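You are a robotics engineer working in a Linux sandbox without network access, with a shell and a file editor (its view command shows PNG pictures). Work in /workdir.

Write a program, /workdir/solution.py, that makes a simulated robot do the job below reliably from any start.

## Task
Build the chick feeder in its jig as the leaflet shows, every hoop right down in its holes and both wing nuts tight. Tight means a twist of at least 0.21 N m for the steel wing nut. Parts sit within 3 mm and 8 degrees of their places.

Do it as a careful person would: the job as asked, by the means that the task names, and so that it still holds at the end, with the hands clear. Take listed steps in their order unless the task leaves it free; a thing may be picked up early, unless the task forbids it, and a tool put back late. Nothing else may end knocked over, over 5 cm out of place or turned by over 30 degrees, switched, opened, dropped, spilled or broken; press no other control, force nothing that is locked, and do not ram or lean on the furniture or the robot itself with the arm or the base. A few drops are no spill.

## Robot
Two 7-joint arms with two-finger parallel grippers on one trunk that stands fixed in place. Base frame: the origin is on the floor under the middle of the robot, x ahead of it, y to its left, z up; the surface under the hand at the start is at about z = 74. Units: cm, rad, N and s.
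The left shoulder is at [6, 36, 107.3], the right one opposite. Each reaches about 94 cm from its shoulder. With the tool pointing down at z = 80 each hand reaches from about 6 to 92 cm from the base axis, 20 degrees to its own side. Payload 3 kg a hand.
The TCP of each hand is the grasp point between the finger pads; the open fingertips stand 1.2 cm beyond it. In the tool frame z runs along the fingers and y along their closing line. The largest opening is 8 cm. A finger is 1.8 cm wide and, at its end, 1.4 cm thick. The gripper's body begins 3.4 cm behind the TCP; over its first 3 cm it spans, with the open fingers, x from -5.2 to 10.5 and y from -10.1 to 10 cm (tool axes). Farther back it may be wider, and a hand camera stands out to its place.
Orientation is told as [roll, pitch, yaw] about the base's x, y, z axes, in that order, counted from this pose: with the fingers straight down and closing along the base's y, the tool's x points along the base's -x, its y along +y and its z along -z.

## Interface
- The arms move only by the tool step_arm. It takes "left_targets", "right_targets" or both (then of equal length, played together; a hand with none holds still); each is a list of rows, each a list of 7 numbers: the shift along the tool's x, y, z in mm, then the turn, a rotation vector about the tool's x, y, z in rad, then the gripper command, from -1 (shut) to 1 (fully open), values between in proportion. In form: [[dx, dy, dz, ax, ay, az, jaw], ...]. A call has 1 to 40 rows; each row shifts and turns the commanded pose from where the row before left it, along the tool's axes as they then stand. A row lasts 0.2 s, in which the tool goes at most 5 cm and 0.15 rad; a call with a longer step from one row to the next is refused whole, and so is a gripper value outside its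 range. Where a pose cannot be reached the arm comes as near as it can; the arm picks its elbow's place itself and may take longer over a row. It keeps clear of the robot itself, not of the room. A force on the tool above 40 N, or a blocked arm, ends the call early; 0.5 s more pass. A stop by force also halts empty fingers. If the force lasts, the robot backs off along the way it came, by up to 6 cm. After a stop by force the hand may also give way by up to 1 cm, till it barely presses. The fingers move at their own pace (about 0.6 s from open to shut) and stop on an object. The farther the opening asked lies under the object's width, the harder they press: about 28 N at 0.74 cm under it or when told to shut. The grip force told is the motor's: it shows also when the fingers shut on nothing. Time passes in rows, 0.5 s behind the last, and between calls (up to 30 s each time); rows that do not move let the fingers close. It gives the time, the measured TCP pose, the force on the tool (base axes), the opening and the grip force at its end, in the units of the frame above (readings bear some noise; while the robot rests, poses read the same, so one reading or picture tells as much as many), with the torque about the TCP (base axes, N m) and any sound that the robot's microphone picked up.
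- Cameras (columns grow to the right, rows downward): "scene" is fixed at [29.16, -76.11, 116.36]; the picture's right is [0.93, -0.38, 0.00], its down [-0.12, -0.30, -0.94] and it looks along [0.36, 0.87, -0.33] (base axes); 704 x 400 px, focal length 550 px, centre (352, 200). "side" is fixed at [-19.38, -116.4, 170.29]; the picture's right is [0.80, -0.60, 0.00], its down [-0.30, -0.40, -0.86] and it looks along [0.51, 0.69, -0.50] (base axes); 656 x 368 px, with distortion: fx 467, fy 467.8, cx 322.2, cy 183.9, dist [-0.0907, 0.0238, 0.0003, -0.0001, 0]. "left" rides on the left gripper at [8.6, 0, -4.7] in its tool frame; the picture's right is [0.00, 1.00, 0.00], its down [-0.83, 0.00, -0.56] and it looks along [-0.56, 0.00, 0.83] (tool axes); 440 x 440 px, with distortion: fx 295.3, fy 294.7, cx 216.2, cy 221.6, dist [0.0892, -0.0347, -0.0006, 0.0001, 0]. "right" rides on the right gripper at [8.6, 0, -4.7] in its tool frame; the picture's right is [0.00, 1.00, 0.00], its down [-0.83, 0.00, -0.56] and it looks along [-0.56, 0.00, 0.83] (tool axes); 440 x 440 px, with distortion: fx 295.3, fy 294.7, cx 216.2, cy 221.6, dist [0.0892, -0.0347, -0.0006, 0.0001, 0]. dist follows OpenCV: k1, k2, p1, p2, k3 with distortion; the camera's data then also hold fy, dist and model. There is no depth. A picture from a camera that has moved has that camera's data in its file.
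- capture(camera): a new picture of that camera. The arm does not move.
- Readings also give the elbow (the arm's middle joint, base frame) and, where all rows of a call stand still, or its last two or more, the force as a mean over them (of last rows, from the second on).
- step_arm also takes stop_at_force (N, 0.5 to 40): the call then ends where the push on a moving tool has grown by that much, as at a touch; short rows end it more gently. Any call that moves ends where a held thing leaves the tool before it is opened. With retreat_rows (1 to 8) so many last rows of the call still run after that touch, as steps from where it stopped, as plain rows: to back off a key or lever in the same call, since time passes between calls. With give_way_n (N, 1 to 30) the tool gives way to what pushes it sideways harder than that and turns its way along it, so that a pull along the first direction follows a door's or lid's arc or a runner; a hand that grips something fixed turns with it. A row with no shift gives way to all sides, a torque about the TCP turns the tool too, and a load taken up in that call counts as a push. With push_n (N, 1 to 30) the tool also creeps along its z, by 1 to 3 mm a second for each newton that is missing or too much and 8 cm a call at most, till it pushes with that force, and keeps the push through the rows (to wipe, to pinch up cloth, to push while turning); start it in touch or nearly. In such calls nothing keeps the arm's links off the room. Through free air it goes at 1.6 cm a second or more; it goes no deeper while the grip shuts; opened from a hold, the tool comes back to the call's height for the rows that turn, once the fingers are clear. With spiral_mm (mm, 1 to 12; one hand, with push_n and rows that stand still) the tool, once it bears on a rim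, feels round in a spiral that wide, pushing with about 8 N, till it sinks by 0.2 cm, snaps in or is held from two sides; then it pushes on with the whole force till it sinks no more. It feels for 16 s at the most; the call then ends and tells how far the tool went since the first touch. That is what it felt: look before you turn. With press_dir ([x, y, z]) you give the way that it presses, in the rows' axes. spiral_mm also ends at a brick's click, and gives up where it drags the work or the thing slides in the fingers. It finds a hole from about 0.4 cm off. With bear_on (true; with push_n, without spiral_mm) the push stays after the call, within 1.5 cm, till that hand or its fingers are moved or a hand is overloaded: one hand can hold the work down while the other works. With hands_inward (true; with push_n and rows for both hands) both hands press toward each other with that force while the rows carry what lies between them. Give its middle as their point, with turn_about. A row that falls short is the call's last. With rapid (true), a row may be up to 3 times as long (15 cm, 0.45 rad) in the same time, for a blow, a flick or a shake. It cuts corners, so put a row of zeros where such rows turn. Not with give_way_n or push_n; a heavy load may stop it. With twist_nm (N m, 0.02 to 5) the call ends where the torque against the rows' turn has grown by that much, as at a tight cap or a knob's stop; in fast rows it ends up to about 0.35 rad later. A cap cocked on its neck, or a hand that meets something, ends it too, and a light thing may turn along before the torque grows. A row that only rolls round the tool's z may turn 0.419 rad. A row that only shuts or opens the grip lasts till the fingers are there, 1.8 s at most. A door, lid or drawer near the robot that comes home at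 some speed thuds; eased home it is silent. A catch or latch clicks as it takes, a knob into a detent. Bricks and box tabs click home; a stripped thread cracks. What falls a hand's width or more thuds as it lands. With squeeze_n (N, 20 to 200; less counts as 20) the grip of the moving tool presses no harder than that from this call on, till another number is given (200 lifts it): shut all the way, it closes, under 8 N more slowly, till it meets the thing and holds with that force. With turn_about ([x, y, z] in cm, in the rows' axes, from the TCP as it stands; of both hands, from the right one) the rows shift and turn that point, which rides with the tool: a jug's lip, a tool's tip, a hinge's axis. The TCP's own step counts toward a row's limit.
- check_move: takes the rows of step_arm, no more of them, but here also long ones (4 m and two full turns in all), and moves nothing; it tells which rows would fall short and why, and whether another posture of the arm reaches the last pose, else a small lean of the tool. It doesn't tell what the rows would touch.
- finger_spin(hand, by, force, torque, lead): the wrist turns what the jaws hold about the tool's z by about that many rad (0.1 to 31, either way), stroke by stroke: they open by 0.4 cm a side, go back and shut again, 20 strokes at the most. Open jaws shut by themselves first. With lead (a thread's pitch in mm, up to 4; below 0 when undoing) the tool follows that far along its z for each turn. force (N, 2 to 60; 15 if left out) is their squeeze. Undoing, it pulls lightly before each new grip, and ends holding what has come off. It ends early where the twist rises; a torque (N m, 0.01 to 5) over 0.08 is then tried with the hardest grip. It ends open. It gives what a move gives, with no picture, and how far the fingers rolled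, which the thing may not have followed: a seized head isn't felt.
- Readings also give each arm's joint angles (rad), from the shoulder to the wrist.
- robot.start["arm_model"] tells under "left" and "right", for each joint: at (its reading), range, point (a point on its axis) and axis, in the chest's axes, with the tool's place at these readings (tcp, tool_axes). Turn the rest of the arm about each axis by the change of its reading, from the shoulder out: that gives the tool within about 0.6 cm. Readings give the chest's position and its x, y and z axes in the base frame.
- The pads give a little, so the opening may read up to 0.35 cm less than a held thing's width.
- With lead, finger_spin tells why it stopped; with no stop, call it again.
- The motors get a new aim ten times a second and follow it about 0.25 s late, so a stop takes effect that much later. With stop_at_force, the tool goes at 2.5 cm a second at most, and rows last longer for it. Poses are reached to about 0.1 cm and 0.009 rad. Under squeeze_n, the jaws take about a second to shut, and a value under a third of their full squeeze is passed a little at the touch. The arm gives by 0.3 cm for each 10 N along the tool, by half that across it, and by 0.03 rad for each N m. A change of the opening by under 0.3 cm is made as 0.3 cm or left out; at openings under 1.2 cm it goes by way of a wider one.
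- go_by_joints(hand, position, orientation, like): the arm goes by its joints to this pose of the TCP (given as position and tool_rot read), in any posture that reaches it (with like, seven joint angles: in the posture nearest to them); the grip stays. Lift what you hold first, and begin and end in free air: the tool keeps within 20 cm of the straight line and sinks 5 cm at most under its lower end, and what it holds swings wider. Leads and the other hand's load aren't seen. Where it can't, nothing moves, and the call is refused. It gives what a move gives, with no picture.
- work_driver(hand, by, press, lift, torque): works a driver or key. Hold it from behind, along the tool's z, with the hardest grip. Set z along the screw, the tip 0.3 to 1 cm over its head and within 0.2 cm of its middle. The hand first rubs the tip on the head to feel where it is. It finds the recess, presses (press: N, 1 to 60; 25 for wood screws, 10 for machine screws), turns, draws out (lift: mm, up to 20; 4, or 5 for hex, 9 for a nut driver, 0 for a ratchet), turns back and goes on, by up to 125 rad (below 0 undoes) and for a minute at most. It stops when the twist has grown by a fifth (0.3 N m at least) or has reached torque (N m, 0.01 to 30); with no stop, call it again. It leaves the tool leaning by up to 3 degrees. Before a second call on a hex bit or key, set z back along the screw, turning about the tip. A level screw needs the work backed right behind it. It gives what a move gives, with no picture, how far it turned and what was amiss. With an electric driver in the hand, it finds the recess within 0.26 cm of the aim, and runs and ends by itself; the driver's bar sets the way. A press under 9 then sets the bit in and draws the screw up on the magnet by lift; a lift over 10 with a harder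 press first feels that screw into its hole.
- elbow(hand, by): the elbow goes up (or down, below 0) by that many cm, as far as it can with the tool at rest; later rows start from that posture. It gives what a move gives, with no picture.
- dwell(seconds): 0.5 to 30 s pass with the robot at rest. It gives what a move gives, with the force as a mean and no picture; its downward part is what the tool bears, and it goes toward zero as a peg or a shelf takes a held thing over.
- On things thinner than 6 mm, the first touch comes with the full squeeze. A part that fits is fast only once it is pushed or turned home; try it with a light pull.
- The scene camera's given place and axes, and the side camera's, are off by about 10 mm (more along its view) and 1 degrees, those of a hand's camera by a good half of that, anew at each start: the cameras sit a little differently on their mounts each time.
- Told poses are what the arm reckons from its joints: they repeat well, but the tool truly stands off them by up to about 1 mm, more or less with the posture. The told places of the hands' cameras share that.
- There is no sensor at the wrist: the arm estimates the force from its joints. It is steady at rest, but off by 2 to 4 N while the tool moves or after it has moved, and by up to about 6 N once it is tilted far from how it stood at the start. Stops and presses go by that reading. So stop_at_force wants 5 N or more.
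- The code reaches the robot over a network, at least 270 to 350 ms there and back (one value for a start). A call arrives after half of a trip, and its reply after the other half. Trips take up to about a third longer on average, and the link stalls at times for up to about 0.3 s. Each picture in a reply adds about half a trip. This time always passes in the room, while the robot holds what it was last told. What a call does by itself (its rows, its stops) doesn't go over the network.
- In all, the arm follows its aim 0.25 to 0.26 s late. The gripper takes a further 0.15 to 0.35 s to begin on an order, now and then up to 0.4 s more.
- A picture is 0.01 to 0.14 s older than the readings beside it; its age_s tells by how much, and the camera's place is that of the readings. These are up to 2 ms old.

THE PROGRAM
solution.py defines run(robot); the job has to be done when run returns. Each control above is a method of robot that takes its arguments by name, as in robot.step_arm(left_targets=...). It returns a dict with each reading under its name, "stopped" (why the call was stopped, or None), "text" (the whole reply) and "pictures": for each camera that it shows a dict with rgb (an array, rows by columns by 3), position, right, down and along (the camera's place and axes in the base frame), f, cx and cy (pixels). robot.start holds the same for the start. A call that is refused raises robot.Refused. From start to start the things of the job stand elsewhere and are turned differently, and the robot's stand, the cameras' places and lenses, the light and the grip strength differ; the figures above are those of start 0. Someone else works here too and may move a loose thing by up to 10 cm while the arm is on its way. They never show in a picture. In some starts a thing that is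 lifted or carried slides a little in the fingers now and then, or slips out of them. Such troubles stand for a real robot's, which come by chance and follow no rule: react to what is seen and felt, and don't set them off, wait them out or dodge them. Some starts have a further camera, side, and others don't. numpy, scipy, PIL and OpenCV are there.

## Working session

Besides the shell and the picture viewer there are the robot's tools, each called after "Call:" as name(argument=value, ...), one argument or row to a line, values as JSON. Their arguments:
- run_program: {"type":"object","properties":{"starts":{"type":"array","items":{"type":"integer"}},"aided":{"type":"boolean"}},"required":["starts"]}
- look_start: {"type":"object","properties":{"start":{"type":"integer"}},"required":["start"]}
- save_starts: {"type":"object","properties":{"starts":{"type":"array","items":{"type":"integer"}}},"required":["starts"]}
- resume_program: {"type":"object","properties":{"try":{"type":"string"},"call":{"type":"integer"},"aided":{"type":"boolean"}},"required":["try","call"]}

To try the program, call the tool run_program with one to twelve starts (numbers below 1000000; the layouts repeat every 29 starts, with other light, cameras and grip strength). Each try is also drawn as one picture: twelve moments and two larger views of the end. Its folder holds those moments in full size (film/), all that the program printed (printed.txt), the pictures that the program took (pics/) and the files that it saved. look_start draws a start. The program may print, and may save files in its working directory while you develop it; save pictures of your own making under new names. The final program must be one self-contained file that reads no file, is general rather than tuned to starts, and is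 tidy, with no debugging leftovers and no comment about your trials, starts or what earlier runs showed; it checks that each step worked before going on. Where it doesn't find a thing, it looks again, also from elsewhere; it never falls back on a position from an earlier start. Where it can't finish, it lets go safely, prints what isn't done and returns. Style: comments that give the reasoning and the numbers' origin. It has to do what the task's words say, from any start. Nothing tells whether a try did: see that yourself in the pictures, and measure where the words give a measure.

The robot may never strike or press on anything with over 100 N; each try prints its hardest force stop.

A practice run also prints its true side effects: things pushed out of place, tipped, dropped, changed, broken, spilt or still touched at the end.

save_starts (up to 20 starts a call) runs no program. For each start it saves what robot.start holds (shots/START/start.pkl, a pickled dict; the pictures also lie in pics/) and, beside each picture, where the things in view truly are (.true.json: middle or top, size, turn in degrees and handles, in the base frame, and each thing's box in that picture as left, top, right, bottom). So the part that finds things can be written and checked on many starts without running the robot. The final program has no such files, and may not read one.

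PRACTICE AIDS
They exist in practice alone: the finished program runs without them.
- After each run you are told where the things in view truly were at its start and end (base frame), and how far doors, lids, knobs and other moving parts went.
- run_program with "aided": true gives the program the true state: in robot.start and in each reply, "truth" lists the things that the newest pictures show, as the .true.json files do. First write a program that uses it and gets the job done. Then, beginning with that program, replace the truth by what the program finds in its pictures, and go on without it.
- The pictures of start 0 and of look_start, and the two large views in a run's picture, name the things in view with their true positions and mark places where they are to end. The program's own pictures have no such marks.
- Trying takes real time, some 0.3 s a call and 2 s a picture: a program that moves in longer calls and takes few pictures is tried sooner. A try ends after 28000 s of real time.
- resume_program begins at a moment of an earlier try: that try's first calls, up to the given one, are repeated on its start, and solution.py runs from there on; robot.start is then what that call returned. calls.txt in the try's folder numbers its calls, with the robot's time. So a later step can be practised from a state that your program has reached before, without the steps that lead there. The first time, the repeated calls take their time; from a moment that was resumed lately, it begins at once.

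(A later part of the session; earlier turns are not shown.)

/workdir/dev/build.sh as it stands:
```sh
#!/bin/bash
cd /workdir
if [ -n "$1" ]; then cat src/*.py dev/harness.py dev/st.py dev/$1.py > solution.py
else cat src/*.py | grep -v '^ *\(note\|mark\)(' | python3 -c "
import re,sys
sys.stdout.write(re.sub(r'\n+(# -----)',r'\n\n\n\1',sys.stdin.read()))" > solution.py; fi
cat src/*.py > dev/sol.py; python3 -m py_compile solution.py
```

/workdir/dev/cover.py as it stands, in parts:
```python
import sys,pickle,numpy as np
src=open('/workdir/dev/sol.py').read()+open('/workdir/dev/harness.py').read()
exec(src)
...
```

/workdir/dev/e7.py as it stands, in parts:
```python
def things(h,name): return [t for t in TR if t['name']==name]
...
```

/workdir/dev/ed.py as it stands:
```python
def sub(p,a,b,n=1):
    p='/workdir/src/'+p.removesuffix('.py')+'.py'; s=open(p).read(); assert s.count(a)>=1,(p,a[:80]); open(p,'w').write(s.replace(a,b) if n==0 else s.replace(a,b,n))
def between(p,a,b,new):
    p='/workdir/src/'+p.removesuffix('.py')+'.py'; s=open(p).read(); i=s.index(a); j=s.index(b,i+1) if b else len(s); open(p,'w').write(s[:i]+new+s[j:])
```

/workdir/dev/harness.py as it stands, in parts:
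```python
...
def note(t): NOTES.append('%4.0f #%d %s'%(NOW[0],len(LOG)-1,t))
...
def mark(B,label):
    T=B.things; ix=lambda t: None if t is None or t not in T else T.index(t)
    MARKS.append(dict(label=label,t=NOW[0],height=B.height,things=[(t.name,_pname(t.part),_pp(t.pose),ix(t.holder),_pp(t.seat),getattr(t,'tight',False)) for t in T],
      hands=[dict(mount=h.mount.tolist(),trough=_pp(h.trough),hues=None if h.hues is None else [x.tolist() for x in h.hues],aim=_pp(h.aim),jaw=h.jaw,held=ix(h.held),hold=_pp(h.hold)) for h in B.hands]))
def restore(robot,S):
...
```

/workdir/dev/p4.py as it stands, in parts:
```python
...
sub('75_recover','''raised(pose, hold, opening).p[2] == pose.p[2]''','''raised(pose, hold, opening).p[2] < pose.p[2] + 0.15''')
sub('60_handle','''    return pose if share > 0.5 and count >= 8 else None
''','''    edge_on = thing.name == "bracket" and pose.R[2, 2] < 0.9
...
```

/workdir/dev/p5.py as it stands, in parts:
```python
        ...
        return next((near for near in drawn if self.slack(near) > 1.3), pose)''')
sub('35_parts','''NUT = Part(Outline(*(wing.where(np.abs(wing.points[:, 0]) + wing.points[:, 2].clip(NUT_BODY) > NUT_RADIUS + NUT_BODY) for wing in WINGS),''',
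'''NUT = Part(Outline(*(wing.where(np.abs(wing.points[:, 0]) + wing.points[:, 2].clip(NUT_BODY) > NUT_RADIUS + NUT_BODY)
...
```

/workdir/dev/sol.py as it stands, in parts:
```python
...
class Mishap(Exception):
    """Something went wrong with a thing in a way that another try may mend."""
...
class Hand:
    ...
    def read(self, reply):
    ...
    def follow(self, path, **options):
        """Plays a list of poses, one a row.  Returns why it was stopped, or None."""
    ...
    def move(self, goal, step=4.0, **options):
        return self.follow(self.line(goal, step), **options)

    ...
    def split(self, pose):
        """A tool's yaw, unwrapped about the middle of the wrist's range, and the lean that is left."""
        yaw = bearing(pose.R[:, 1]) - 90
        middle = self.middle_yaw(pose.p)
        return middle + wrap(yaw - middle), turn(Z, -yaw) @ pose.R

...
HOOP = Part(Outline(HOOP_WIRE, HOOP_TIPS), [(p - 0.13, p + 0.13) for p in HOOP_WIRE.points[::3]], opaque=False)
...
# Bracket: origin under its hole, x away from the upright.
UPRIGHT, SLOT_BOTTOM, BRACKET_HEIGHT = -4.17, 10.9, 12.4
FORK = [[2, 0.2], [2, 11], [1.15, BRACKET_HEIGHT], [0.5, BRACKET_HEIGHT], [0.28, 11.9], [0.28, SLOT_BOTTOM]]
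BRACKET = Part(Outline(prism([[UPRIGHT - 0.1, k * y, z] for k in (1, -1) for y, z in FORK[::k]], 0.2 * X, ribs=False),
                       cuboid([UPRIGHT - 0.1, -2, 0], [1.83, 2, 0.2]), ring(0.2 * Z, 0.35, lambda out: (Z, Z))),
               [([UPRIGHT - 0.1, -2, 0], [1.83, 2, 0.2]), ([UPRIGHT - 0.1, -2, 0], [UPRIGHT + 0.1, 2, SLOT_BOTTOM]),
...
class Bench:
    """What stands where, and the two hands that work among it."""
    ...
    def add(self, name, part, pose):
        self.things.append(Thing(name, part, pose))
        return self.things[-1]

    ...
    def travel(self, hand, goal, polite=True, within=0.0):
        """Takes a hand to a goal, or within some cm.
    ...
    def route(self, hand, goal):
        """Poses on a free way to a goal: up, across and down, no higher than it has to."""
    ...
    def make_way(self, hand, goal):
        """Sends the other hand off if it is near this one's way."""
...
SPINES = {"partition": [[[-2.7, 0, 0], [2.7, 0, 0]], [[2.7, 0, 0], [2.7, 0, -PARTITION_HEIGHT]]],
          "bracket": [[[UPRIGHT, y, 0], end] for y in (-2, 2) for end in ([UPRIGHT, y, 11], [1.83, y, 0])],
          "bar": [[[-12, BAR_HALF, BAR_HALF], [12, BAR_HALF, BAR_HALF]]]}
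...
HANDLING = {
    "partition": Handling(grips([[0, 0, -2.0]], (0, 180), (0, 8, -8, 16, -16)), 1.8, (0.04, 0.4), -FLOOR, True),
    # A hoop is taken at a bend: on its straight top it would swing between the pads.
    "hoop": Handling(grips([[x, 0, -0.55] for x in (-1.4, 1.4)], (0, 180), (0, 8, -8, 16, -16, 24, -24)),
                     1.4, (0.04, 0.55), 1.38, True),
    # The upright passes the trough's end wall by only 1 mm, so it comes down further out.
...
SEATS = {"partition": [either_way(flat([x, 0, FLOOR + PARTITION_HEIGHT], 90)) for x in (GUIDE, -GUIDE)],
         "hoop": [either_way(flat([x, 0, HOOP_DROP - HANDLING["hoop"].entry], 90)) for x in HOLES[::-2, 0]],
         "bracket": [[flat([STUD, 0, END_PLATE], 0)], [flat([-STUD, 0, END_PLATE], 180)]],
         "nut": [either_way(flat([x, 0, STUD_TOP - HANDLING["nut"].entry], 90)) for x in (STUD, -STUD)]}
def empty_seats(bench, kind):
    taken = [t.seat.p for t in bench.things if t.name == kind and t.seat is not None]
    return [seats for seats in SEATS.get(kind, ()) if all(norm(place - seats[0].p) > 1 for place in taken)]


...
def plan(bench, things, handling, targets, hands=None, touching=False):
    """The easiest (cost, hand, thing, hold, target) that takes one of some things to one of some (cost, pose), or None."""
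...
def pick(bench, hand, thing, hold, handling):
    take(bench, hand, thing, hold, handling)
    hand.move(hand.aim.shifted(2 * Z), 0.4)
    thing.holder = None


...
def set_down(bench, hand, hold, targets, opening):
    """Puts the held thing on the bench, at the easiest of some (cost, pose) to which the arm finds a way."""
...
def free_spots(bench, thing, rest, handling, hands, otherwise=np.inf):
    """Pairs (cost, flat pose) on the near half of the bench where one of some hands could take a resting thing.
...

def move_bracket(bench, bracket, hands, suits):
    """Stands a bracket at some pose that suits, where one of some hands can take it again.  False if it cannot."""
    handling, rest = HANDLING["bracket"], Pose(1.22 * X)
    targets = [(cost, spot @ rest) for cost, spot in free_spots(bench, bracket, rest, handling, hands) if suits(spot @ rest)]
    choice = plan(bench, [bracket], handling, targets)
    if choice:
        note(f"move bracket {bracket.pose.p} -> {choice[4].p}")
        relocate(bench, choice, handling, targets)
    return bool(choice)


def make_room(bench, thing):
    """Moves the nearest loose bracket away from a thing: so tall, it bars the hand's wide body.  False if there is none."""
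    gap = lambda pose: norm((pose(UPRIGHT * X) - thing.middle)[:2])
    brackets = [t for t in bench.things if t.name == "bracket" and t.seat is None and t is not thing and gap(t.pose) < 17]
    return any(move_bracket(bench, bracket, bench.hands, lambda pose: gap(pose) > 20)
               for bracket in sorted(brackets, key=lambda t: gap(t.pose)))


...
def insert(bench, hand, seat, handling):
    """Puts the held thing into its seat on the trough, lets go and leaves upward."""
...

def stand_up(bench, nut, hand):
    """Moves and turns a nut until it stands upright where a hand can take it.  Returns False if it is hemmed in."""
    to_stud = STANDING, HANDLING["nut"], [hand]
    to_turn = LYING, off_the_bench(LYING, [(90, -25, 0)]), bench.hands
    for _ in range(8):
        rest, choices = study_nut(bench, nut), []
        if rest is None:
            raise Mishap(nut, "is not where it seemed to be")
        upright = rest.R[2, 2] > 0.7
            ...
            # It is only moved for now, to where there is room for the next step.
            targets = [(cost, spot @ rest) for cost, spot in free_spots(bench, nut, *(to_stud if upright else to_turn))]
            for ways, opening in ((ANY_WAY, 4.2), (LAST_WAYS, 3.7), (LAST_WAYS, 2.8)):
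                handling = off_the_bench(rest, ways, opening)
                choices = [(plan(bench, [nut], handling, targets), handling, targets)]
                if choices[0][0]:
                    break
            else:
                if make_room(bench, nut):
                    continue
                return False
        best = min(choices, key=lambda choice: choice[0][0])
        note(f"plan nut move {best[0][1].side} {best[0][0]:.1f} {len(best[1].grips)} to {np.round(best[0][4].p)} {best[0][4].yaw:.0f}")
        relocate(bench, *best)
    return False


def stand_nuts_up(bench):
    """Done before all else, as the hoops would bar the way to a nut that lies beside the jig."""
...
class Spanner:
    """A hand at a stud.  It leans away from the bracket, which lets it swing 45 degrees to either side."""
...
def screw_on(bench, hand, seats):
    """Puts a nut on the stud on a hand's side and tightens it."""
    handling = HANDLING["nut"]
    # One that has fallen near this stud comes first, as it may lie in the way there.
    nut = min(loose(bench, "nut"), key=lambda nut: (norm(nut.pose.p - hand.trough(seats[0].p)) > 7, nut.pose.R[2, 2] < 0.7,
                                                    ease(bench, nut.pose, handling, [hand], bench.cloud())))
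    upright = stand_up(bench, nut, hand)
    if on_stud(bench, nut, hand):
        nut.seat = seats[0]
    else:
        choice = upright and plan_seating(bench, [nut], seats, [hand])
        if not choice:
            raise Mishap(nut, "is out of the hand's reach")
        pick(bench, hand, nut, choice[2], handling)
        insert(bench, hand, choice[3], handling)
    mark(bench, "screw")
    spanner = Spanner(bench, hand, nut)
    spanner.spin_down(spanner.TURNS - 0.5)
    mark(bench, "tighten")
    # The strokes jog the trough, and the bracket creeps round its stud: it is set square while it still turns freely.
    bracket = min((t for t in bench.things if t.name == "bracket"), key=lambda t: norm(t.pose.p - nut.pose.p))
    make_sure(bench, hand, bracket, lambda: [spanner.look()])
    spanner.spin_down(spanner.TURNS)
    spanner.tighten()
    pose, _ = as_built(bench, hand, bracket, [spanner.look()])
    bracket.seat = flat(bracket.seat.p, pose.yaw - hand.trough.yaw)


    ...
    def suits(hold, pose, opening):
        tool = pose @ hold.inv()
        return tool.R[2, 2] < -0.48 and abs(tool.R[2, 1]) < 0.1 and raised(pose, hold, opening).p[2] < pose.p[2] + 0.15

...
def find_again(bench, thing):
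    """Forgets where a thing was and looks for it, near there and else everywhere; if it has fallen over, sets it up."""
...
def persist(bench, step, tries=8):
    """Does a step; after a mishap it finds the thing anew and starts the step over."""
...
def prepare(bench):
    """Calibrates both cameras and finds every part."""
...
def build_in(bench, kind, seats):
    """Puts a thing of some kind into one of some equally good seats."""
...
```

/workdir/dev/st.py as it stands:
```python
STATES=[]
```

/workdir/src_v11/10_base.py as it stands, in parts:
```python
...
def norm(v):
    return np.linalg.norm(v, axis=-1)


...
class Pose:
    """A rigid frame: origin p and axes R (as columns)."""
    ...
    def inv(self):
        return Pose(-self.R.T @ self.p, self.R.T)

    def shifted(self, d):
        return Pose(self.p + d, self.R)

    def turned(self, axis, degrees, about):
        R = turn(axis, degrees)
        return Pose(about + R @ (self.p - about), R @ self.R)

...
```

```bash
cd /workdir && cat /tmp/bash_jobs.1000/81a4c07665dd/stdout | tail -5; python3 - <<'E'
import sys; sys.path.insert(0,'/workdir/dev')
from ed import *
sub('70_nuts','''def stand_up(bench, nut, hand):''','''def tip_off(bench, nut):
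    """Takes off the bracket on whose foot a nut has fallen, and lets that slide onto the bench.  False if it cannot."""
    bracket = min((t for t in bench.things if t.name == "bracket"), key=lambda t: norm(t.pose.p - nut.middle))
    fastened = any(t.name == "nut" and t.seat is not None and norm(t.pose.p - bracket.pose.p) < 2 for t in bench.things)
    if bracket.seat is None or fastened or norm(bracket.pose(UPRIGHT / 2 * X) - nut.middle) > 3:
        return False
    # The foot's outer edge, 1 cm over the bench, is the hinge; the hand rolls by 46 degrees at the most.
    handling, level = HANDLING["bracket"], Pose([-1.83, 0, 1])
    tipped = level.turned(Y, 45, 1 * Z)
    targets = [(cost, spot @ tipped) for cost, spot in free_spots(bench, bracket, tipped, handling, bench.hands)]
    choice = plan(bench, [bracket], handling, targets)
    if choice is None:
        return False
    _, hand, _, hold, target = choice
    spot = target @ tipped.inv()
    note(f"tip off {hand.side} {choice[0]:.1f} at {np.round(spot.p)} {spot.yaw:.0f}")
    pick(bench, hand, bracket, hold, handling)
    bracket.seat, nut.pose = None, spot.shifted(2 * spot.R[:, 0]) @ LYING
    hand.move(hand.aim.shifted(bracket.pose.R @ handling.lead), 0.6)
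    bench.travel(hand, spot @ level.shifted(3 * Z) @ hand.hold.inv())
    hand.follow([spot @ level.turned(Y, angle, 1 * Z) @ hand.hold.inv() for angle in range(0, 46, 5)], stop_at_force=10)
    hand.move(hand.aim.shifted(6 * Z), 0.6)
    set_down(bench, hand, hold, bracket_spots(bench, bracket, [hand], lambda pose: norm(pose.p - spot.p) > 12), handling.opening)
    return True


def stand_up(bench, nut, hand):''')
sub('70_nuts','if make_room(bench, nut):','if tip_off(bench, nut) or make_room(bench, nut):')
sub('70_nuts','''    upright = stand_up(bench, nut, hand)
''','''    upright = stand_up(bench, nut, hand)
    for empty in empty_seats(bench, "bracket"):   # it has had to come off for the nut's sake
        build_in(bench, "bracket", empty)
''')
between('60_handle','def move_bracket','    if choice:\n        note(f"move bracket','''def bracket_spots(bench, bracket, hands, suits):
    """Pairs (cost, pose) that suit, at which a bracket can stand and one of some hands can take it again."""
    rest = Pose(1.22 * X)
    spots = free_spots(bench, bracket, rest, HANDLING["bracket"], hands)
    return [(cost, spot @ rest) for cost, spot in spots if suits(spot @ rest)]


def move_bracket(bench, bracket, hands, suits):
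    """Stands a bracket at one of those.  False if it cannot."""
    handling, targets = HANDLING["bracket"], bracket_spots(bench, bracket, hands, suits)
    choice = plan(bench, [bracket], handling, targets)
''')
E
sed -n 1,120p src/10_base.py; grep -n "def close_looks" -A32 src/55_search.py; grep -n "def nearest_hand" -A6 src/*.py
```

```text
0:step@None | 1:step@54 | 2:step@54 | 3:step@104 | 4:step@132 | 5:step@162 | 6:step@211 | 7:step@240 | 8:step@270 | 9:step@298 | 10:step@327 | 11:step@356 | 12:step@385 | 13:step@413 | 14:step@441 | 15:step@465 | 16:step@488 | 17:screw@515 | 18:tighten@644 | 19:step@688 | 20:screw@715 | 21:tighten@841 | 22:step@915 | 23:step@977
same
trough [63.921 -1.924 79.21 ]
13.5 ['y0: 0/1/1', 'y1.5: 0/3/3', 'y3: 0/0/0', 'y4: 0/0/0', 'y-3: 0/0/2']
14.3 ['y0: 0/3/3', 'y1.5: 0/3/3', 'y3: 0/0/3', 'y4: 0/0/3', 'y-3: 0/0/3']
"""Builds the chick feeder in its jig, in the leaflet's order: two partitions,
eight hoops, two fork brackets, two wing nuts, the spinner bar.

Everything is found with the hand cameras, which are first calibrated on the
trough's hole pattern.  Lengths are in cm and angles in degrees unless noted.
The parts' sizes were measured in rectified close-ups; the hand's come from the
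robot's description and from pictures of it.
"""
import copy
import functools
import itertools
from dataclasses import dataclass

import cv2
import numpy as np
from scipy.optimize import least_squares
from scipy.spatial import cKDTree
from scipy.spatial.transform import Rotation

X, Y, Z = np.eye(3)
TOOL_DOWN = np.diag([-1.0, 1.0, -1.0])   # the tool's axes at roll = pitch = yaw = 0
CAMERA_AT = np.array([8.6, 0.0, -4.7])   # the hand camera, in the tool frame
CAMERA_ALONG = np.array([-0.5635, 0.0, 0.8261])
SHOULDER = {"left": np.array([6.0, 36.0, 107.3]), "right": np.array([6.0, -36.0, 107.3])}
PARKING = np.array([40.0, 42.0])         # where the left hand waits; the right one opposite
BENCH = 74.0                             # as told; the trough's measured height refines it
FINGERTIP = 1.2                          # beyond the TCP


class Trouble(Exception):
    """A step did not work and cannot be mended."""


class Mishap(Exception):
    """Something went wrong with a thing in a way that another try may mend."""

    def __init__(self, thing, what):
        super().__init__(f"the {thing.name} {what}")
        self.thing = thing


# ------------------------------------------------------------------ geometry

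def turn(axis, degrees):
    return Rotation.from_rotvec(np.radians(degrees) * np.asarray(axis, float)).as_matrix()


def down(yaw=0.0, pitch=0.0, roll=0.0):
    """Tool axes for fingers down.  A positive pitch lifts the camera's side."""
    return turn(Z, yaw) @ turn(Y, pitch) @ turn(X, roll) @ TOOL_DOWN


def heading(degrees):
    return turn(Z, degrees) @ X


def bearing(v):
    return float(np.degrees(np.arctan2(v[1], v[0])))


def wrap(degrees, period=360.0):
    return (degrees + period / 2) % period - period / 2


def norm(v):
    return np.linalg.norm(v, axis=-1)


def unit(v):
    return v / norm(v)[..., None]


def at_height(p, z):
    return np.array([p[0], p[1], z], float)


def want(value, enough, weight=1.0):
    """A cost that is nothing where a margin is enough and rises ever faster below."""
    return weight * max(enough - value, 0) ** 2


def angle_between(a, b):
    return np.degrees(Rotation.from_matrix(a.T @ b).magnitude())


class Pose:
    """A rigid frame: origin p and axes R (as columns)."""

    def __init__(self, p, R=np.eye(3)):
        self.p, self.R = np.array(p, float), np.array(R, float)

    def __call__(self, points):
        return np.asarray(points, float) @ self.R.T + self.p

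    def __matmul__(self, other):
        return Pose(self(other.p), self.R @ other.R)

    def inv(self):
        return Pose(-self.R.T @ self.p, self.R.T)

    def shifted(self, d):
        return Pose(self.p + d, self.R)

    def turned(self, axis, degrees, about):
        R = turn(axis, degrees)
        return Pose(about + R @ (self.p - about), R @ self.R)

    def nudged(self, v):
        """Shifted by v[:3] and turned by the rotation vector v[3:] (rad), in its own axes."""
        return self @ Pose(v[:3], Rotation.from_rotvec(v[3:6]).as_matrix())

    @property
    def yaw(self):
        return bearing(self.R[:, 0])


def flat(p, yaw):
    return Pose(p, turn(Z, yaw))


152:def close_looks(bench, hand, thing, target, count=2, nearest=15.0):
153-    """Pictures of a spot on a thing, from as near as there is room and from sides well apart."""
154-    cloud, blockers, options = bench.cloud(), bench.blockers([thing]), []
155-    for distance, yaw, pitch in itertools.product(nearest + np.array([0, 4, 8, 13]), range(-120, 121, 30), (-10, 5, 20, 35)):
156-        pose = viewpoint(target, distance, yaw, pitch)
157-        eye = pose(CAMERA_AT)
158-        if hand.slack(pose) > 1.5 and pose.p[2] > target[2] + 3:
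159-            options.append((distance + abs(yaw) / 30 + abs(pitch - 5) / 10, pose, (eye - target) / distance))
160-    spot = target + [[0, 0, 0.5], [1.2, 0, 0], [-1.2, 0, 0], [0, 1.2, 0], [0, -1.2, 0]]
161-    spot = spot[[all(box_gaps(pose.inv()([point]), low[None], high[None])[0] > 0.4 for pose, low, high in blockers)
162-                 for point in spot]]
163-    views, taken = [], []
164-    for _, pose, way in sorted(options, key=lambda option: option[0]):
165-        if (all(way @ other < np.cos(np.radians(32)) for other in taken) and not hidden(spot, pose(CAMERA_AT), blockers).any()
166-                and bench.room(hand, [pose], 8, cloud) > 0.8):
167-            hand.jaw = 8.0
168-            bench.travel(hand, pose)
169-            views.append(hand.look())
170-            taken.append(way)
171-            if len(views) == count:
172-                break
173-    return views or overview(bench, hand, [(*target[:2], 22)], 30)
174-
175-
176-def match_shape(views, pieces, material, rests, centre, reach, known, step=0.06):
177-    """Slides the silhouette of some convex pieces over close pictures, for each of some poses that they may rest in.
178-
179-    Returns (share, pose), the best first; the share of the silhouette that shows the material runs from -1 to 1.
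180-    """
181-    middle = np.vstack(pieces).mean(0)
182-    size = 1.5 * norm(np.vstack(pieces) - middle).max()
183-    level = Pose(at_height(centre, np.mean([rest(middle)[2] for rest in rests])))
184-    grid, n = patch(level, reach + size, reach + size, step), int(size / step)
src/55_search.py:148:def nearest_hand(bench, place):
src/55_search.py-149-    return max(bench.hands, key=lambda hand: min(hand.slack(Pose(place + 8 * Z, down())), 8) - norm(hand.aim.p - place) / 8)
src/55_search.py-150-
src/55_search.py-151-
src/55_search.py-152-def close_looks(bench, hand, thing, target, count=2, nearest=15.0):
src/55_search.py-153-    """Pictures of a spot on a thing, from as near as there is room and from sides well apart."""
src/55_search.py-154-    cloud, blockers, options = bench.cloud(), bench.blockers([thing]), []
```

```bash
cd /workdir && kill -- -$(cat /tmp/bash_jobs.1000/81a4c07665dd/pid); tail -3 /tmp/bash_jobs.1000/81a4c07665dd/stdout; python3 - <<'E'
import sys; sys.path.insert(0,'/workdir/dev')
from ed import *
sub('70_nuts','''    if bracket.seat is None or fastened or norm(bracket.pose(UPRIGHT / 2 * X) - nut.middle) > 3:
        return False
''','''    along, across, _ = bracket.pose.inv()(nut.middle)
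    if fastened or not UPRIGHT < along < FOOT_END or abs(across) > 2.3:
        return False
''')
sub('70_nuts','Pose([-1.83, 0, 1])','Pose([-FOOT_END, 0, 1])')
sub('35_parts','UPRIGHT, SLOT_BOTTOM, BRACKET_HEIGHT = -4.17, 10.9, 12.4','UPRIGHT, FOOT_END, SLOT_BOTTOM, BRACKET_HEIGHT = -4.17, 1.83, 10.9, 12.4')
sub('35_parts','[1.83, 2, 0.2]','[FOOT_END, 2, 0.2]',0)
sub('57_lost','[1.83, y, 0]','[FOOT_END, y, 0]')
E
cat > dev/e31.py <<'E'
# nuts let fall at the studs; partitions and hoops only in the model; no spinning
OUT=[]; LEFT={'left':3,'right':3}; RNG=[None]
_insert=insert
def dev_insert(B,h,seat,handling):
    t=h.held
    if t.name!='nut' or LEFT[h.side]<1: return _insert(B,h,seat,handling)
    LEFT[h.side]-=1; rng=RNG[0]=RNG[0] or np.random.default_rng(int(abs(B.left.mount[0]*1e7)))
    mode=LEFT[h.side]
    off=np.array([-h.sign*rng.uniform(.35,.8) if mode==2 else rng.choice([-1,1])*rng.uniform(.25,.6),rng.uniform(-.3,.3),0])
    goal=h.trough@seat.shifted((handling.entry+0.4)*Z+seat.R@handling.lead+off)@h.hold.inv()
    B.make_way(h,goal); path=B.route(h,goal); n=len(path); path+=path[-1:]*8
    k=n+3 if mode else n-int(rng.integers(0,4))
    if k>36: h.follow(path[:k-10]); path=path[k-10:]; k=10
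    rows=h.rows(path[:k+4],h.aim)
    for r in rows[k:]: r[6]=(h.opening+1.0)/4-1
    h.read(h.robot.step_arm(**{h.side+'_targets':rows})); h.aim=h.pose; h.jaw=h.opening; h.held=None; t.pose=h.pose@h.hold
    note('DROP %s %s'%(t.name,np.round(B.trough.pose.inv()(t.middle),1))); OUT.append('|')
    raise Mishap(t,'was let fall')
_tip=tip_off
def dev_tip(B,nut):
    mark(B,'tip'); r=_tip(B,nut); OUT.append('TIP' if r else 'notip'); return r
def main(robot):
    global insert,tip_off,print
    insert=dev_insert; tip_off=dev_tip; p=print; print=lambda *a:note('P '+' '.join(map(str,a)))
    Spanner.spin_down=lambda s,t:None; Spanner.tighten=lambda s:None
    try:
        if robot.start['time_s']>1:
            S=min(STATES,key=lambda S:abs(S['t']-robot.start['time_s'])); B=restore(robot,S); LEFT.update(left=0,right=0)
        else:
            B=Bench(robot); prepare(B); stand_nuts_up(B)
            for seats in SEATS['hoop']:
                t=B.add('hoop',HOOP,B.trough.pose@seats[0]); t.seat=seats[0]
            for seats in SEATS['bracket']: persist(B,lambda:build_in(B,'bracket',seats))
        for h,seats in zip(B.hands,SEATS['nut']):
            if seats not in empty_seats(B,'nut'): continue
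            far=0; OUT.append(h.side.upper())
            for _ in range(12):
                mark(B,'step')
                try: screw_on(B,h,seats); OUT.append('ok'); break
                except Mishap as m:
                    note('MISHAP %s'%m); far+='reach' in str(m) and 'out of' in str(m)
                    if far>1:
                        OUT.append('FAILED'); m.thing.seat=B.trough.pose.inv()@m.thing.pose; break
                    if 'let fall' not in str(m): OUT.append('(%s)'%' '.join(str(m).split()[1:4]))
                    find_again(B,m.thing)
                    if 'let fall' in str(m):
                        q=B.trough.pose.inv()(B.things[-1].middle); OUT.append('%.1f,%.1f'%(abs(q[0]),q[1]))
    except Exception as e:
        note(__import__('traceback').format_exc()); OUT.append('TROUBLE %s'%e)
    finally: p(' '.join(OUT),NOW[0])
E
bash dev/build.sh e31 && echo built
```

```text
trough [63.921 -1.924 79.21 ]
13.5 ['y0: 0/1/1', 'y1.5: 0/3/3', 'y3: 0/0/0', 'y4: 0/0/0', 'y-3: 0/0/2']
14.3 ['y0: 0/3/3', 'y1.5: 0/3/3', 'y3: 0/0/3', 'y4: 0/0/3', 'y-3: 0/0/3']
built
```

Call:
run_program(
  starts=[0,1,2,3,4,6],
  aided=true,
)

```text
start 0: the program ran to its end; ended at 1403 s after 572 calls; force stops 0; side effects: none; picture: runs/064_start0/film.png
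truly, at the start (base frame, cm): trough partition middle [52.9, 24.0, 77.2], turned -100.0 degrees; trough partition middle [52.2, 20.1, 77.2], turned -100.0 degrees; wire hoop middle [82.2, 28.4, 77.5], turned -91.0 degrees; wire hoop middle [82.1, 25.1, 77.5], turned -91.0 degrees; wire hoop middle [82.0, 21.9, 77.5], turned -91.0 degrees; wire hoop middle [82.0, 18.7, 77.5], turned -91.0 degrees; wire hoop middle [81.9, 15.5, 77.5], turned -91.0 degrees; wire hoop middle [81.8, 12.4, 77.5], turned -91.0 degrees; wire hoop middle [81.8, 9.1, 77.5], turned -91.0 degrees; wire hoop middle [81.7, 6.0, 77.5], turned -91.0 degrees; fork bracket middle [48.6, -26.8, 80.2], turned 18.0 degrees; fork bracket middle [61.9, -33.5, 80.2], turned -109.0 degrees; red spinner bar middle [82.6, -13.4, 74.8], turned -93.0 degrees; steel wing nut middle [72.2, -2.3, 75.0], turned -84.0 degrees; steel wing nut middle [71.8, -13.7, 74.7], turned 79.0 degrees; partition block middle [52.6, 22.1, 75.0], turned -100.0 degrees
truly, at the end (base frame, cm): trough partition middle [52.9, 24.0, 77.2], turned -100.0 degrees; trough partition middle [52.2, 20.1, 77.2], turned -100.0 degrees; wire hoop middle [81.9, 15.5, 77.5], turned -91.0 degrees; wire hoop middle [81.8, 12.4, 77.5], turned -91.0 degrees; wire hoop middle [81.8, 9.1, 77.5], turned -91.0 degrees; wire hoop middle [81.7, 6.0, 77.5], turned -91.0 degrees; fork bracket middle [63.8, 13.4, 81.7], turned 89.0 degrees; fork bracket middle [63.9, -17.2, 81.7], turned -90.0 degrees; red spinner bar middle [82.6, -13.4, 74.8], turned -93.0 degrees; steel wing nut middle [67.8, -16.2, 76.2], turned -97.0 degrees; feeder trough middle [63.9, -2.0, 77.3], turned -90.0 degrees; partition block middle [52.6, 22.1, 75.0], turned -100.0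 degrees; feeder leaflet middle [98.8, 0.9, 87.3], turned -91.0 degrees; rusty burner middle [66.5, -60.0, 75.9], turned -90.0 degrees; hoop block middle [81.9, 17.2, 74.9], turned -91.0 degrees
LEFT | 13.7,-0.3 TIP | 18.7,-1.0 | 12.3,17.3 ok RIGHT | 15.4,0.9 (nut was not) notip (nut is out) notip FAILED 1402.5

start 1: the program ran to its end; ended at 2548 s after 1109 calls; force stops 2, the hardest at 43 N; side effects: none; picture: runs/064_start1/film.png
truly, at the start (base frame, cm): trough partition middle [51.3, 15.6, 77.2], turned -100.0 degrees; trough partition middle [50.6, 11.7, 77.2], turned -100.0 degrees; wire hoop middle [75.8, 7.0, 77.5], turned -89.0 degrees; wire hoop middle [75.8, 3.7, 77.5], turned -89.0 degrees; wire hoop middle [75.9, 0.5, 77.5], turned -89.0 degrees; wire hoop middle [76.0, -2.7, 77.5], turned -89.0 degrees; wire hoop middle [76.1, -5.9, 77.5], turned -89.0 degrees; wire hoop middle [76.2, -9.0, 77.5], turned -89.0 degrees; wire hoop middle [76.2, -12.3, 77.5], turned -89.0 degrees; wire hoop middle [76.3, -15.4, 77.5], turned -89.0 degrees; fork bracket middle [51.3, -38.7, 80.2], turned -86.0 degrees; fork bracket middle [62.4, -48.1, 80.2], turned -7.0 degrees; red spinner bar middle [84.1, -35.3, 74.8], turned 14.0 degrees; steel wing nut middle [67.3, -11.5, 74.7], turned 170.0 degrees; steel wing nut middle [71.4, -22.2, 74.7], turned 14.0 degrees; partition block middle [50.9, 13.7, 75.0], turned -100.0 degrees
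truly, at the end (base frame, cm): trough partition middle [51.3, 15.6, 77.2], turned -100.0 degrees; trough partition middle [50.6, 11.7, 77.2], turned -100.0 degrees; wire hoop middle [75.8, 7.0, 77.5], turned -89.0 degrees; wire hoop middle [75.8, 3.7, 77.5], turned -89.0 degrees; wire hoop middle [75.9, 0.5, 77.5], turned -89.0 degrees; wire hoop middle [76.0, -2.7, 77.5], turned -89.0 degrees; wire hoop middle [76.1, -5.9, 77.5], turned -89.0 degrees; wire hoop middle [76.2, -9.0, 77.5], turned -89.0 degrees; wire hoop middle [76.2, -12.3, 77.5], turned -89.0 degrees; wire hoop middle [76.3, -15.4, 77.5], turned -89.0 degrees; fork bracket middle [59.0, -27.2, 81.7], turned -90.0 degrees; fork bracket middle [58.9, 3.4, 81.7], turned 91.0 degrees; red spinner bar middle [84.1, -35.3, 74.8], turned 14.0 degrees; steel wing nut middle [59.0, -28.5, 77.3], turned -179.0 degrees; steel wing nut middle [58.9, 4.7, 77.3], turned -1.0 degrees; feeder trough middle [59.0, -11.9, 77.3], turned -90.0 degrees
LEFT (nut is not) | 14.4,-0.2 TIP | 19.6,0.9 | 14.3,-0.2 TIP (nut is not) ok RIGHT (nut was not) | 14.2,1.0 TIP | 14.0,0.7 TIP | 14.8,-0.5 TIP ok 2547.1

start 2: the program ran to its end; ended at 1507 s after 648 calls; force stops 2, the hardest at 40 N; side effects: none; picture: runs/064_start2/film.png
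truly, at the start (base frame, cm): trough partition middle [58.3, 29.9, 77.2], turned -89.0 degrees; trough partition middle [58.3, 25.9, 77.2], turned -89.0 degrees; wire hoop middle [73.5, 24.0, 77.5], turned -95.0 degrees; wire hoop middle [73.3, 20.7, 77.5], turned -95.0 degrees; wire hoop middle [73.0, 17.5, 77.5], turned -95.0 degrees; wire hoop middle [72.7, 14.3, 77.5], turned -95.0 degrees; wire hoop middle [72.5, 11.1, 77.5], turned -95.0 degrees; wire hoop middle [72.2, 8.1, 77.5], turned -95.0 degrees; wire hoop middle [72.0, 4.8, 77.5], turned -95.0 degrees; wire hoop middle [71.7, 1.7, 77.5], turned -95.0 degrees; fork bracket middle [38.2, -25.6, 80.2], turned 153.0 degrees; fork bracket middle [44.3, -12.5, 80.2], turned 135.0 degrees; red spinner bar middle [77.6, -15.9, 74.8], turned 89.0 degrees; steel wing nut middle [68.3, -7.5, 74.7], turned -33.0 degrees; steel wing nut middle [71.9, -15.5, 75.0], turned -129.0 degrees; feeder trough middle [59.0, -2.0, 77.3], turned -90.0 degrees
truly, at the end (base frame, cm): trough partition middle [58.3, 29.9, 77.2], turned -89.0 degrees; trough partition middle [58.3, 25.9, 77.2], turned -89.0 degrees; wire hoop middle [73.5, 24.0, 77.5], turned -95.0 degrees; wire hoop middle [73.3, 20.7, 77.5], turned -95.0 degrees; wire hoop middle [73.0, 17.5, 77.5], turned -95.0 degrees; wire hoop middle [72.7, 14.3, 77.5], turned -95.0 degrees; wire hoop middle [72.5, 11.1, 77.5], turned -95.0 degrees; wire hoop middle [72.2, 8.1, 77.5], turned -95.0 degrees; wire hoop middle [72.0, 4.8, 77.5], turned -95.0 degrees; wire hoop middle [71.7, 1.7, 77.5], turned -95.0 degrees; fork bracket middle [59.1, -17.2, 81.7], turned -91.0 degrees; fork bracket middle [59.1, 13.4, 81.7], turned 91.0 degrees; red spinner bar middle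 [77.6, -15.9, 74.8], turned 89.0 degrees; steel wing nut middle [39.4, 6.4, 75.0], turned 155.0 degrees; steel wing nut middle [59.0, -18.5, 77.3], turned -179.0 degrees; feeder trough middle [59.0, -1.9, 77.3], turned -90.0 degrees
LEFT (nut is out) FAILED RIGHT | 14.6,-0.8 TIP | 19.0,0.2 (nut was not) (nut slipped out) | 18.7,-0.8 (nut is not) (nut slipped out) (nut slipped out) ok 1505.9

start 3: the program ran to its end; ended at 640 s after 287 calls; force stops 0; side effects: none; picture: runs/064_start3/film.png
truly, at the start (base frame, cm): trough partition middle [64.1, 24.0, 77.2], turned -113.0 degrees; trough partition middle [62.5, 20.3, 77.2], turned -113.0 degrees; wire hoop middle [80.1, 24.4, 77.5], turned -100.0 degrees; wire hoop middle [79.5, 21.1, 77.5], turned -100.0 degrees; wire hoop middle [79.0, 18.0, 77.5], turned -100.0 degrees; wire hoop middle [78.4, 14.8, 77.5], turned -100.0 degrees; wire hoop middle [77.8, 11.7, 77.5], turned -100.0 degrees; wire hoop middle [77.3, 8.6, 77.5], turned -100.0 degrees; wire hoop middle [76.7, 5.4, 77.5], turned -100.0 degrees; wire hoop middle [76.1, 2.3, 77.5], turned -100.0 degrees; fork bracket middle [74.8, -9.2, 80.2], turned -75.0 degrees; fork bracket middle [46.8, -8.6, 80.2], turned -168.0 degrees; red spinner bar middle [64.8, -33.0, 74.8], turned -4.0 degrees; steel wing nut middle [71.9, -19.2, 74.7], turned 57.0 degrees; steel wing nut middle [81.8, -26.7, 74.7], turned -88.0 degrees; feeder trough middle [64.0, -7.0, 77.3], turned -90.0 degrees
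truly, at the end (base frame, cm): trough partition middle [64.1, 24.0, 77.2], turned -113.0 degrees; trough partition middle [62.5, 20.3, 77.2], turned -113.0 degrees; wire hoop middle [80.1, 24.4, 77.5], turned -100.0 degrees; wire hoop middle [79.5, 21.1, 77.5], turned -100.0 degrees; wire hoop middle [79.0, 18.0, 77.5], turned -100.0 degrees; wire hoop middle [78.4, 14.8, 77.5], turned -100.0 degrees; wire hoop middle [77.8, 11.7, 77.5], turned -100.0 degrees; wire hoop middle [77.3, 8.6, 77.5], turned -100.0 degrees; wire hoop middle [76.7, 5.4, 77.5], turned -100.0 degrees; wire hoop middle [76.1, 2.3, 77.5], turned -100.0 degrees; fork bracket middle [64.1, -22.3, 81.7], turned -90.0 degrees; fork bracket middle [63.9, 8.4, 81.7], turned 90.0 degrees; red spinner bar middle [64.8, -33.0, 74.8], turned -4.0 degrees; steel wing nut middle [44.9, 7.1, 75.0], turned 136.0 degrees; steel wing nut middle [66.7, -22.2, 76.1], turned 106.0 degrees; feeder trough middle [64.0, -7.0, 77.3], turned -90.0 degrees
LEFT (nut is out) FAILED RIGHT | 15.3,-2.5 notip (nut is out) notip FAILED 639.4

start 4: the program ran to its end; ended at 2014 s after 788 calls; force stops 0; side effects: none; picture: runs/064_start4/film.png
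truly, at the start (base frame, cm): trough partition middle [47.6, 34.4, 77.2], turned -69.0 degrees; trough partition middle [49.0, 30.7, 77.2], turned -69.0 degrees; wire hoop middle [72.4, 32.6, 77.5], turned -93.0 degrees; wire hoop middle [72.3, 29.3, 77.5], turned -93.0 degrees; wire hoop middle [72.1, 26.1, 77.5], turned -93.0 degrees; wire hoop middle [71.9, 23.0, 77.5], turned -93.0 degrees; wire hoop middle [71.8, 19.8, 77.5], turned -93.0 degrees; wire hoop middle [71.6, 16.7, 77.5], turned -93.0 degrees; wire hoop middle [71.5, 13.4, 77.5], turned -93.0 degrees; wire hoop middle [71.3, 10.3, 77.5], turned -93.0 degrees; fork bracket middle [72.8, -12.4, 80.2], turned 64.0 degrees; fork bracket middle [50.5, -33.0, 80.2], turned 159.0 degrees; red spinner bar middle [78.6, -15.5, 74.8], turned -89.0 degrees; steel wing nut middle [71.0, 2.3, 74.7], turned 131.0 degrees; steel wing nut middle [70.5, -21.7, 74.7], turned 61.0 degrees; partition block middle [48.3, 32.6, 75.0], turned -69.0 degrees
truly, at the end (base frame, cm): trough partition middle [47.6, 34.4, 77.2], turned -69.0 degrees; trough partition middle [49.0, 30.7, 77.2], turned -69.0 degrees; wire hoop middle [72.4, 32.6, 77.5], turned -93.0 degrees; wire hoop middle [72.3, 29.3, 77.5], turned -93.0 degrees; wire hoop middle [72.1, 26.1, 77.5], turned -93.0 degrees; wire hoop middle [71.9, 23.0, 77.5], turned -93.0 degrees; wire hoop middle [71.8, 19.8, 77.5], turned -93.0 degrees; wire hoop middle [71.6, 16.7, 77.5], turned -93.0 degrees; wire hoop middle [71.5, 13.4, 77.5], turned -93.0 degrees; wire hoop middle [71.3, 10.3, 77.5], turned -93.0 degrees; fork bracket middle [59.0, 18.4, 81.7], turned 90.0 degrees; fork bracket middle [58.9, -12.3, 81.7], turned -85.0 degrees; red spinner bar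 middle [78.6, -15.5, 74.8], turned -89.0 degrees; steel wing nut middle [61.6, 18.5, 76.1], turned -106.0 degrees; steel wing nut middle [55.7, -13.9, 76.2], turned -76.0 degrees; hoop block middle [71.9, 21.4, 74.9], turned -93.0 degrees
LEFT | 15.6,1.3 | 14.4,-0.6 TIP | 15.6,-2.5 notip (nut is out) notip FAILED RIGHT | 13.9,-0.2 TIP | 18.7,-0.2 | 16.9,3.0 notip (nut is out) notip FAILED 2013.1

start 6: the program ran to its end; ended at 1557 s after 666 calls; force stops 0; side effects: none; picture: runs/064_start6/film.png
truly, at the start (base frame, cm): trough partition middle [54.1, 24.3, 77.2], turned -82.0 degrees; trough partition middle [54.7, 20.4, 77.2], turned -82.0 degrees; wire hoop middle [70.7, 19.4, 77.5], turned -78.0 degrees; wire hoop middle [71.4, 16.1, 77.5], turned -78.0 degrees; wire hoop middle [72.0, 13.0, 77.5], turned -78.0 degrees; wire hoop middle [72.7, 9.9, 77.5], turned -78.0 degrees; wire hoop middle [73.3, 6.7, 77.5], turned -78.0 degrees; wire hoop middle [74.0, 3.7, 77.5], turned -78.0 degrees; wire hoop middle [74.6, 0.5, 77.5], turned -78.0 degrees; wire hoop middle [75.3, -2.6, 77.5], turned -78.0 degrees; fork bracket middle [69.7, -38.3, 80.2], turned 76.0 degrees; fork bracket middle [50.1, -39.2, 80.2], turned 22.0 degrees; red spinner bar middle [79.9, -29.4, 74.8], turned -91.0 degrees; steel wing nut middle [69.7, -15.0, 75.0], turned -74.0 degrees; steel wing nut middle [72.7, -23.8, 74.7], turned -96.0 degrees; partition block middle [54.4, 22.3, 75.0], turned -82.0 degrees
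truly, at the end (base frame, cm): trough partition middle [54.1, 24.3, 77.2], turned -82.0 degrees; trough partition middle [54.7, 20.4, 77.2], turned -82.0 degrees; wire hoop middle [70.7, 19.4, 77.5], turned -78.0 degrees; wire hoop middle [71.4, 16.1, 77.5], turned -78.0 degrees; wire hoop middle [72.0, 13.0, 77.5], turned -78.0 degrees; wire hoop middle [72.7, 9.9, 77.5], turned -78.0 degrees; wire hoop middle [73.3, 6.7, 77.5], turned -78.0 degrees; wire hoop middle [74.0, 3.7, 77.5], turned -78.0 degrees; wire hoop middle [74.6, 0.5, 77.5], turned -78.0 degrees; wire hoop middle [75.3, -2.6, 77.5], turned -78.0 degrees; fork bracket middle [59.0, 3.3, 81.7], turned 90.0 degrees; fork bracket middle [58.9, -27.3, 81.7], turned -90.0 degrees; red spinner bar middle [79.9, -29.4, 74.8], turned -91.0 degrees; steel wing nut middle [62.0, 3.9, 76.1], turned -93.0 degrees; steel wing nut middle [58.9, -28.6, 77.3], turned -180.0 degrees; hoop block middle [73.0, 8.4, 74.9], turned -78.0 degrees
LEFT | 16.0,-2.7 notip (nut is out) notip FAILED RIGHT | 13.7,0.4 TIP (nut slipped out) | 15.7,0.5 | 14.4,-0.1 TIP ok 1556.1
```

```bash
cd /workdir; for s in 1 2; do echo == $s; grep -n "STOP" runs/064_start$s/notes.txt | grep -v "push on the\|touch" | cut -c1-230 | head -8; done; grep -h "STOP" runs/064_start*/notes.txt | sed 's/.*STOP //' | cut -c1-50 | sed 's/[0-9.]\+/N/g' | sort | uniq -c; for s in 0 3 4 6; do echo == $s; grep -E "DROP|level|MISHAP|plan nut|grip |ground" runs/064_start$s/notes.txt | tail -12 | cut -c1-150; done
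```

```text
== 1
6: 143 #29 STOP stopped in row 11 (right hand): the force on the tool changed by as much as was asked; the commanded pose now  [ 67.77 -11.52  75.28] F[ 0.1 -0.6  2.5]
15: 184 #34 STOP stopped in row 10 (right hand): the force on the tool changed by as much as was asked; the commanded pose now  [ 39.99 -13.58  75.27] F[-0.9 -0.6  1.5]
27: 243 #45 STOP stopped in row 9 (right hand): the force on the tool changed by as much as was asked; the commanded pose now l [ 40.85 -12.51  75.49] F[-0.5  2.5  2.7]
38: 323 #52 STOP stopped in row 9 (right hand): the force on the tool changed by as much as was asked; the commanded pose now l [ 71.37 -22.09  75.38] F[-0.8 -0.4  2.9]
47: 365 #57 STOP stopped in row 9 (right hand): the force on the tool changed by as much as was asked; the commanded pose now l [39.94 -0.25 75.25] F[ 0.2 -0.4  1.8]
59: 423 #68 STOP stopped in row 9 (right hand): the force on the tool changed by as much as was asked; the commanded pose now l [45.07 -0.54 75.23] F[ 1.1 -1.3  1.1]
68: 468 #73 STOP stopped in row 10 (right hand): the force on the tool changed by as much as was asked; the commanded pose now  [39.92 -0.06 75.26] F[-0.9 -0.3  2.4]
134: 885 #129 STOP stopped in row 11 (left hand): the force on the tool changed by as much as was asked; the commanded pose now l [39.19 -3.51 75.2 ] F[ 0.8 -0.2  1.3]
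== 2
14: 190 #34 STOP stopped in row 11 (left hand): the force on the tool changed by as much as was asked; the commanded pose now l [39.71  7.04 75.23] F[2.1 2.1 0.1]
16: 191 #34 STOP stopped in row 1 (left hand): the force on the tool passed its limit at 40 N (the readings are from after the  [39.62  7.07 75.24] F[3.6 0.9 0.3]
27: 236 #45 STOP stopped in row 10 (left hand): the force on the tool changed by as much as was asked; the commanded pose now l [39.8   7.14 75.21] F[2.  1.2 0.8]
122: 858 #124 STOP stopped in row 5 (right hand): the force on the tool changed by as much as was asked; the commanded pose now l [ 58.78 -21.34  77.48] F[ 2.2  0.3 -1.7]
137: 979 #140 STOP stopped in row 10 (right hand): the force on the tool changed by as much as was asked; the commanded pose now  [ 57.86 -34.93  76.04] F[ 2.9  0.9 -0.3]
143:1010 #145 STOP stopped in row 12 (right hand): the force on the tool changed by as much as was asked; the commanded pose now  [ 57.59 -36.11  75.51] F[ 3.3  1.  -0.4]
147:1016 #145 STOP stopped in row 4 (right hand): the held thing left the tool; the commanded pose is now the measured one [ 57.66 -36.04  79.48] F[3.  1.8 0.8]
156:1058 #156 STOP stopped in row 12 (right hand): the force on the tool changed by as much as was asked; the commanded pose now  [ 59.5  -31.31  75.27] F[ 1.7  2.3 -1.1]
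      5 stopped in row N (left hand): the force on the to
      5 stopped in row N (left hand): the force on the too
      1 stopped in row N (left hand): the held thing left
     21 stopped in row N (right hand): the force on the t
     22 stopped in row N (right hand): the force on the to
      2 stopped in row N (right hand): the held thing lef
      3 stopped in row N (right hand): the held thing left
== 0
1155 #162   right [ 63.1 -17.8  76.5] [0.59 0.78 0.18] level 1.56 [([63.1, -17.8, 76.6], 74)]
1176 #165   right [ 63.1 -17.8  76.5] [0.57 0.79 0.22] level 1.56 [([63.1, -17.8, 76.6], 74)]
1176 #165 plan nut move right 9.1 960 to [ 46. -15.  75.] -135
1219 #168 ground -0.04 [-1.6  0.6  0.5]
1221 #168 grip 0.53
1225 #168 MISHAP the nut was not between the jaws
1279 #178   right [ 67.8 -16.3  76. ] [ 0.31  0.95 -0.08] level 1.34 [([67.8, -16.2, 76.2], 90)]
1300 #181   right [ 67.8 -16.2  76.1] [ 0.33  0.94 -0.03] level 1.40 [([67.8, -16.2, 76.2], 90)]
1300 #181 MISHAP the nut is out of the hand's reach
1382 #191   right [ 67.8 -16.3  76. ] [ 0.31  0.95 -0.01] level 1.31 [([67.8, -16.2, 76.2], 90)]
1402 #194   right [ 67.8 -16.2  76. ] [ 0.31  0.95 -0.03] level 1.31 [([67.8, -16.2, 76.2], 90)]
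1402 #194 MISHAP the nut is out of the hand's reach
== 3
 419 #70 MISHAP the nut is out of the hand's reach
 427 #72   right [ 40.4 -21.6  74.9] [0. 0. 1.] level -0.02 [([40.4, -21.6, 75.0], 0)]
 427 #72 plan nut ('right', np.float64(4.5), array([ 40.4, -21.6,  74. ]))
 460 #75 grip 2.97
 470 #75 DROP nut [-15.8   0.2   1.1]
 470 #75 MISHAP the nut was let fall
 520 #85   right [ 66.7 -22.3  76.1] [-0.01 -0.86 -0.51] level 1.46 [([66.7, -22.2, 76.1], 121)]
 541 #88   right [ 66.7 -22.2  76.1] [-0.   -0.86 -0.5 ] level 1.48 [([66.7, -22.2, 76.1], 121)]
 541 #88 MISHAP the nut is out of the hand's reach
 619 #98   right [ 66.7 -22.3  76.1] [ 0.03 -0.84 -0.53] level 1.39 [([66.7, -22.2, 76.1], 121)]
 639 #101   right [ 66.7 -22.2  76.1] [ 0.02 -0.85 -0.52] level 1.43 [([66.7, -22.2, 76.1], 121)]
 639 #101 MISHAP the nut is out of the hand's reach
== 4
1749 #218 grip 2.97
1777 #220   right [39.2 -6.2 74.9] [0. 0. 1.] level -0.01 [([39.2, -6.2, 75.0], 0)]
1777 #220 plan nut ('right', np.float64(4.6), array([39.2, -6.2, 74. ]))
1809 #223 grip 2.97
1818 #223 DROP nut [-16.1   0.1   1. ]
1818 #223 MISHAP the nut was let fall
1881 #233   right [ 55.7 -13.9  76.1] [ 0.34 -0.94 -0.05] level 1.43 [([55.7, -13.9, 76.2], 90)]
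1904 #236   right [ 55.8 -13.9  76.1] [ 0.32 -0.95  0.02] level 1.41 [([55.7, -13.9, 76.2], 90)]
1904 #236 MISHAP the nut is out of the hand's reach
1990 #246   right [ 55.8 -13.9  76.1] [ 0.33 -0.94 -0.03] level 1.43 [([55.7, -13.9, 76.2], 90)]
2013 #249   right [ 55.8 -13.9  76.1] [ 0.33 -0.94 -0.03] level 1.42 [([55.7, -13.9, 76.2], 90)]
2013 #249 MISHAP the nut is out of the hand's reach
== 6
1324 #192 plan nut move right 1.5 960 to [ 40. -20.  75.] -0
1356 #195 ground -0.06 [ 0.1 -2.2 -1. ]
1358 #195 grip 1.95
1378 #197   right [ 40.1 -20.8  74.6] [ 0.    0.89 -0.45] level 0.01 [([40.0, -20.8, 74.6], 117)]
1378 #197 plan nut move right 6.9 1 to [ 40. -20.  75.] 0
1410 #200 ground -0.06 [ 1.2 -4.   0.2]
1412 #200 grip 2.97
1444 #202   right [ 40.  -20.1  74.9] [0. 0. 1.] level 0.01 [([40.0, -20.1, 75.0], 0)]
1460 #205 grip 0.17
1493 #211 grip 0.17
1501 #213 plan nut ('right', np.float64(4.9), array([ 40. , -20.1,  74. ]))
1516 #216 grip 2.98
```

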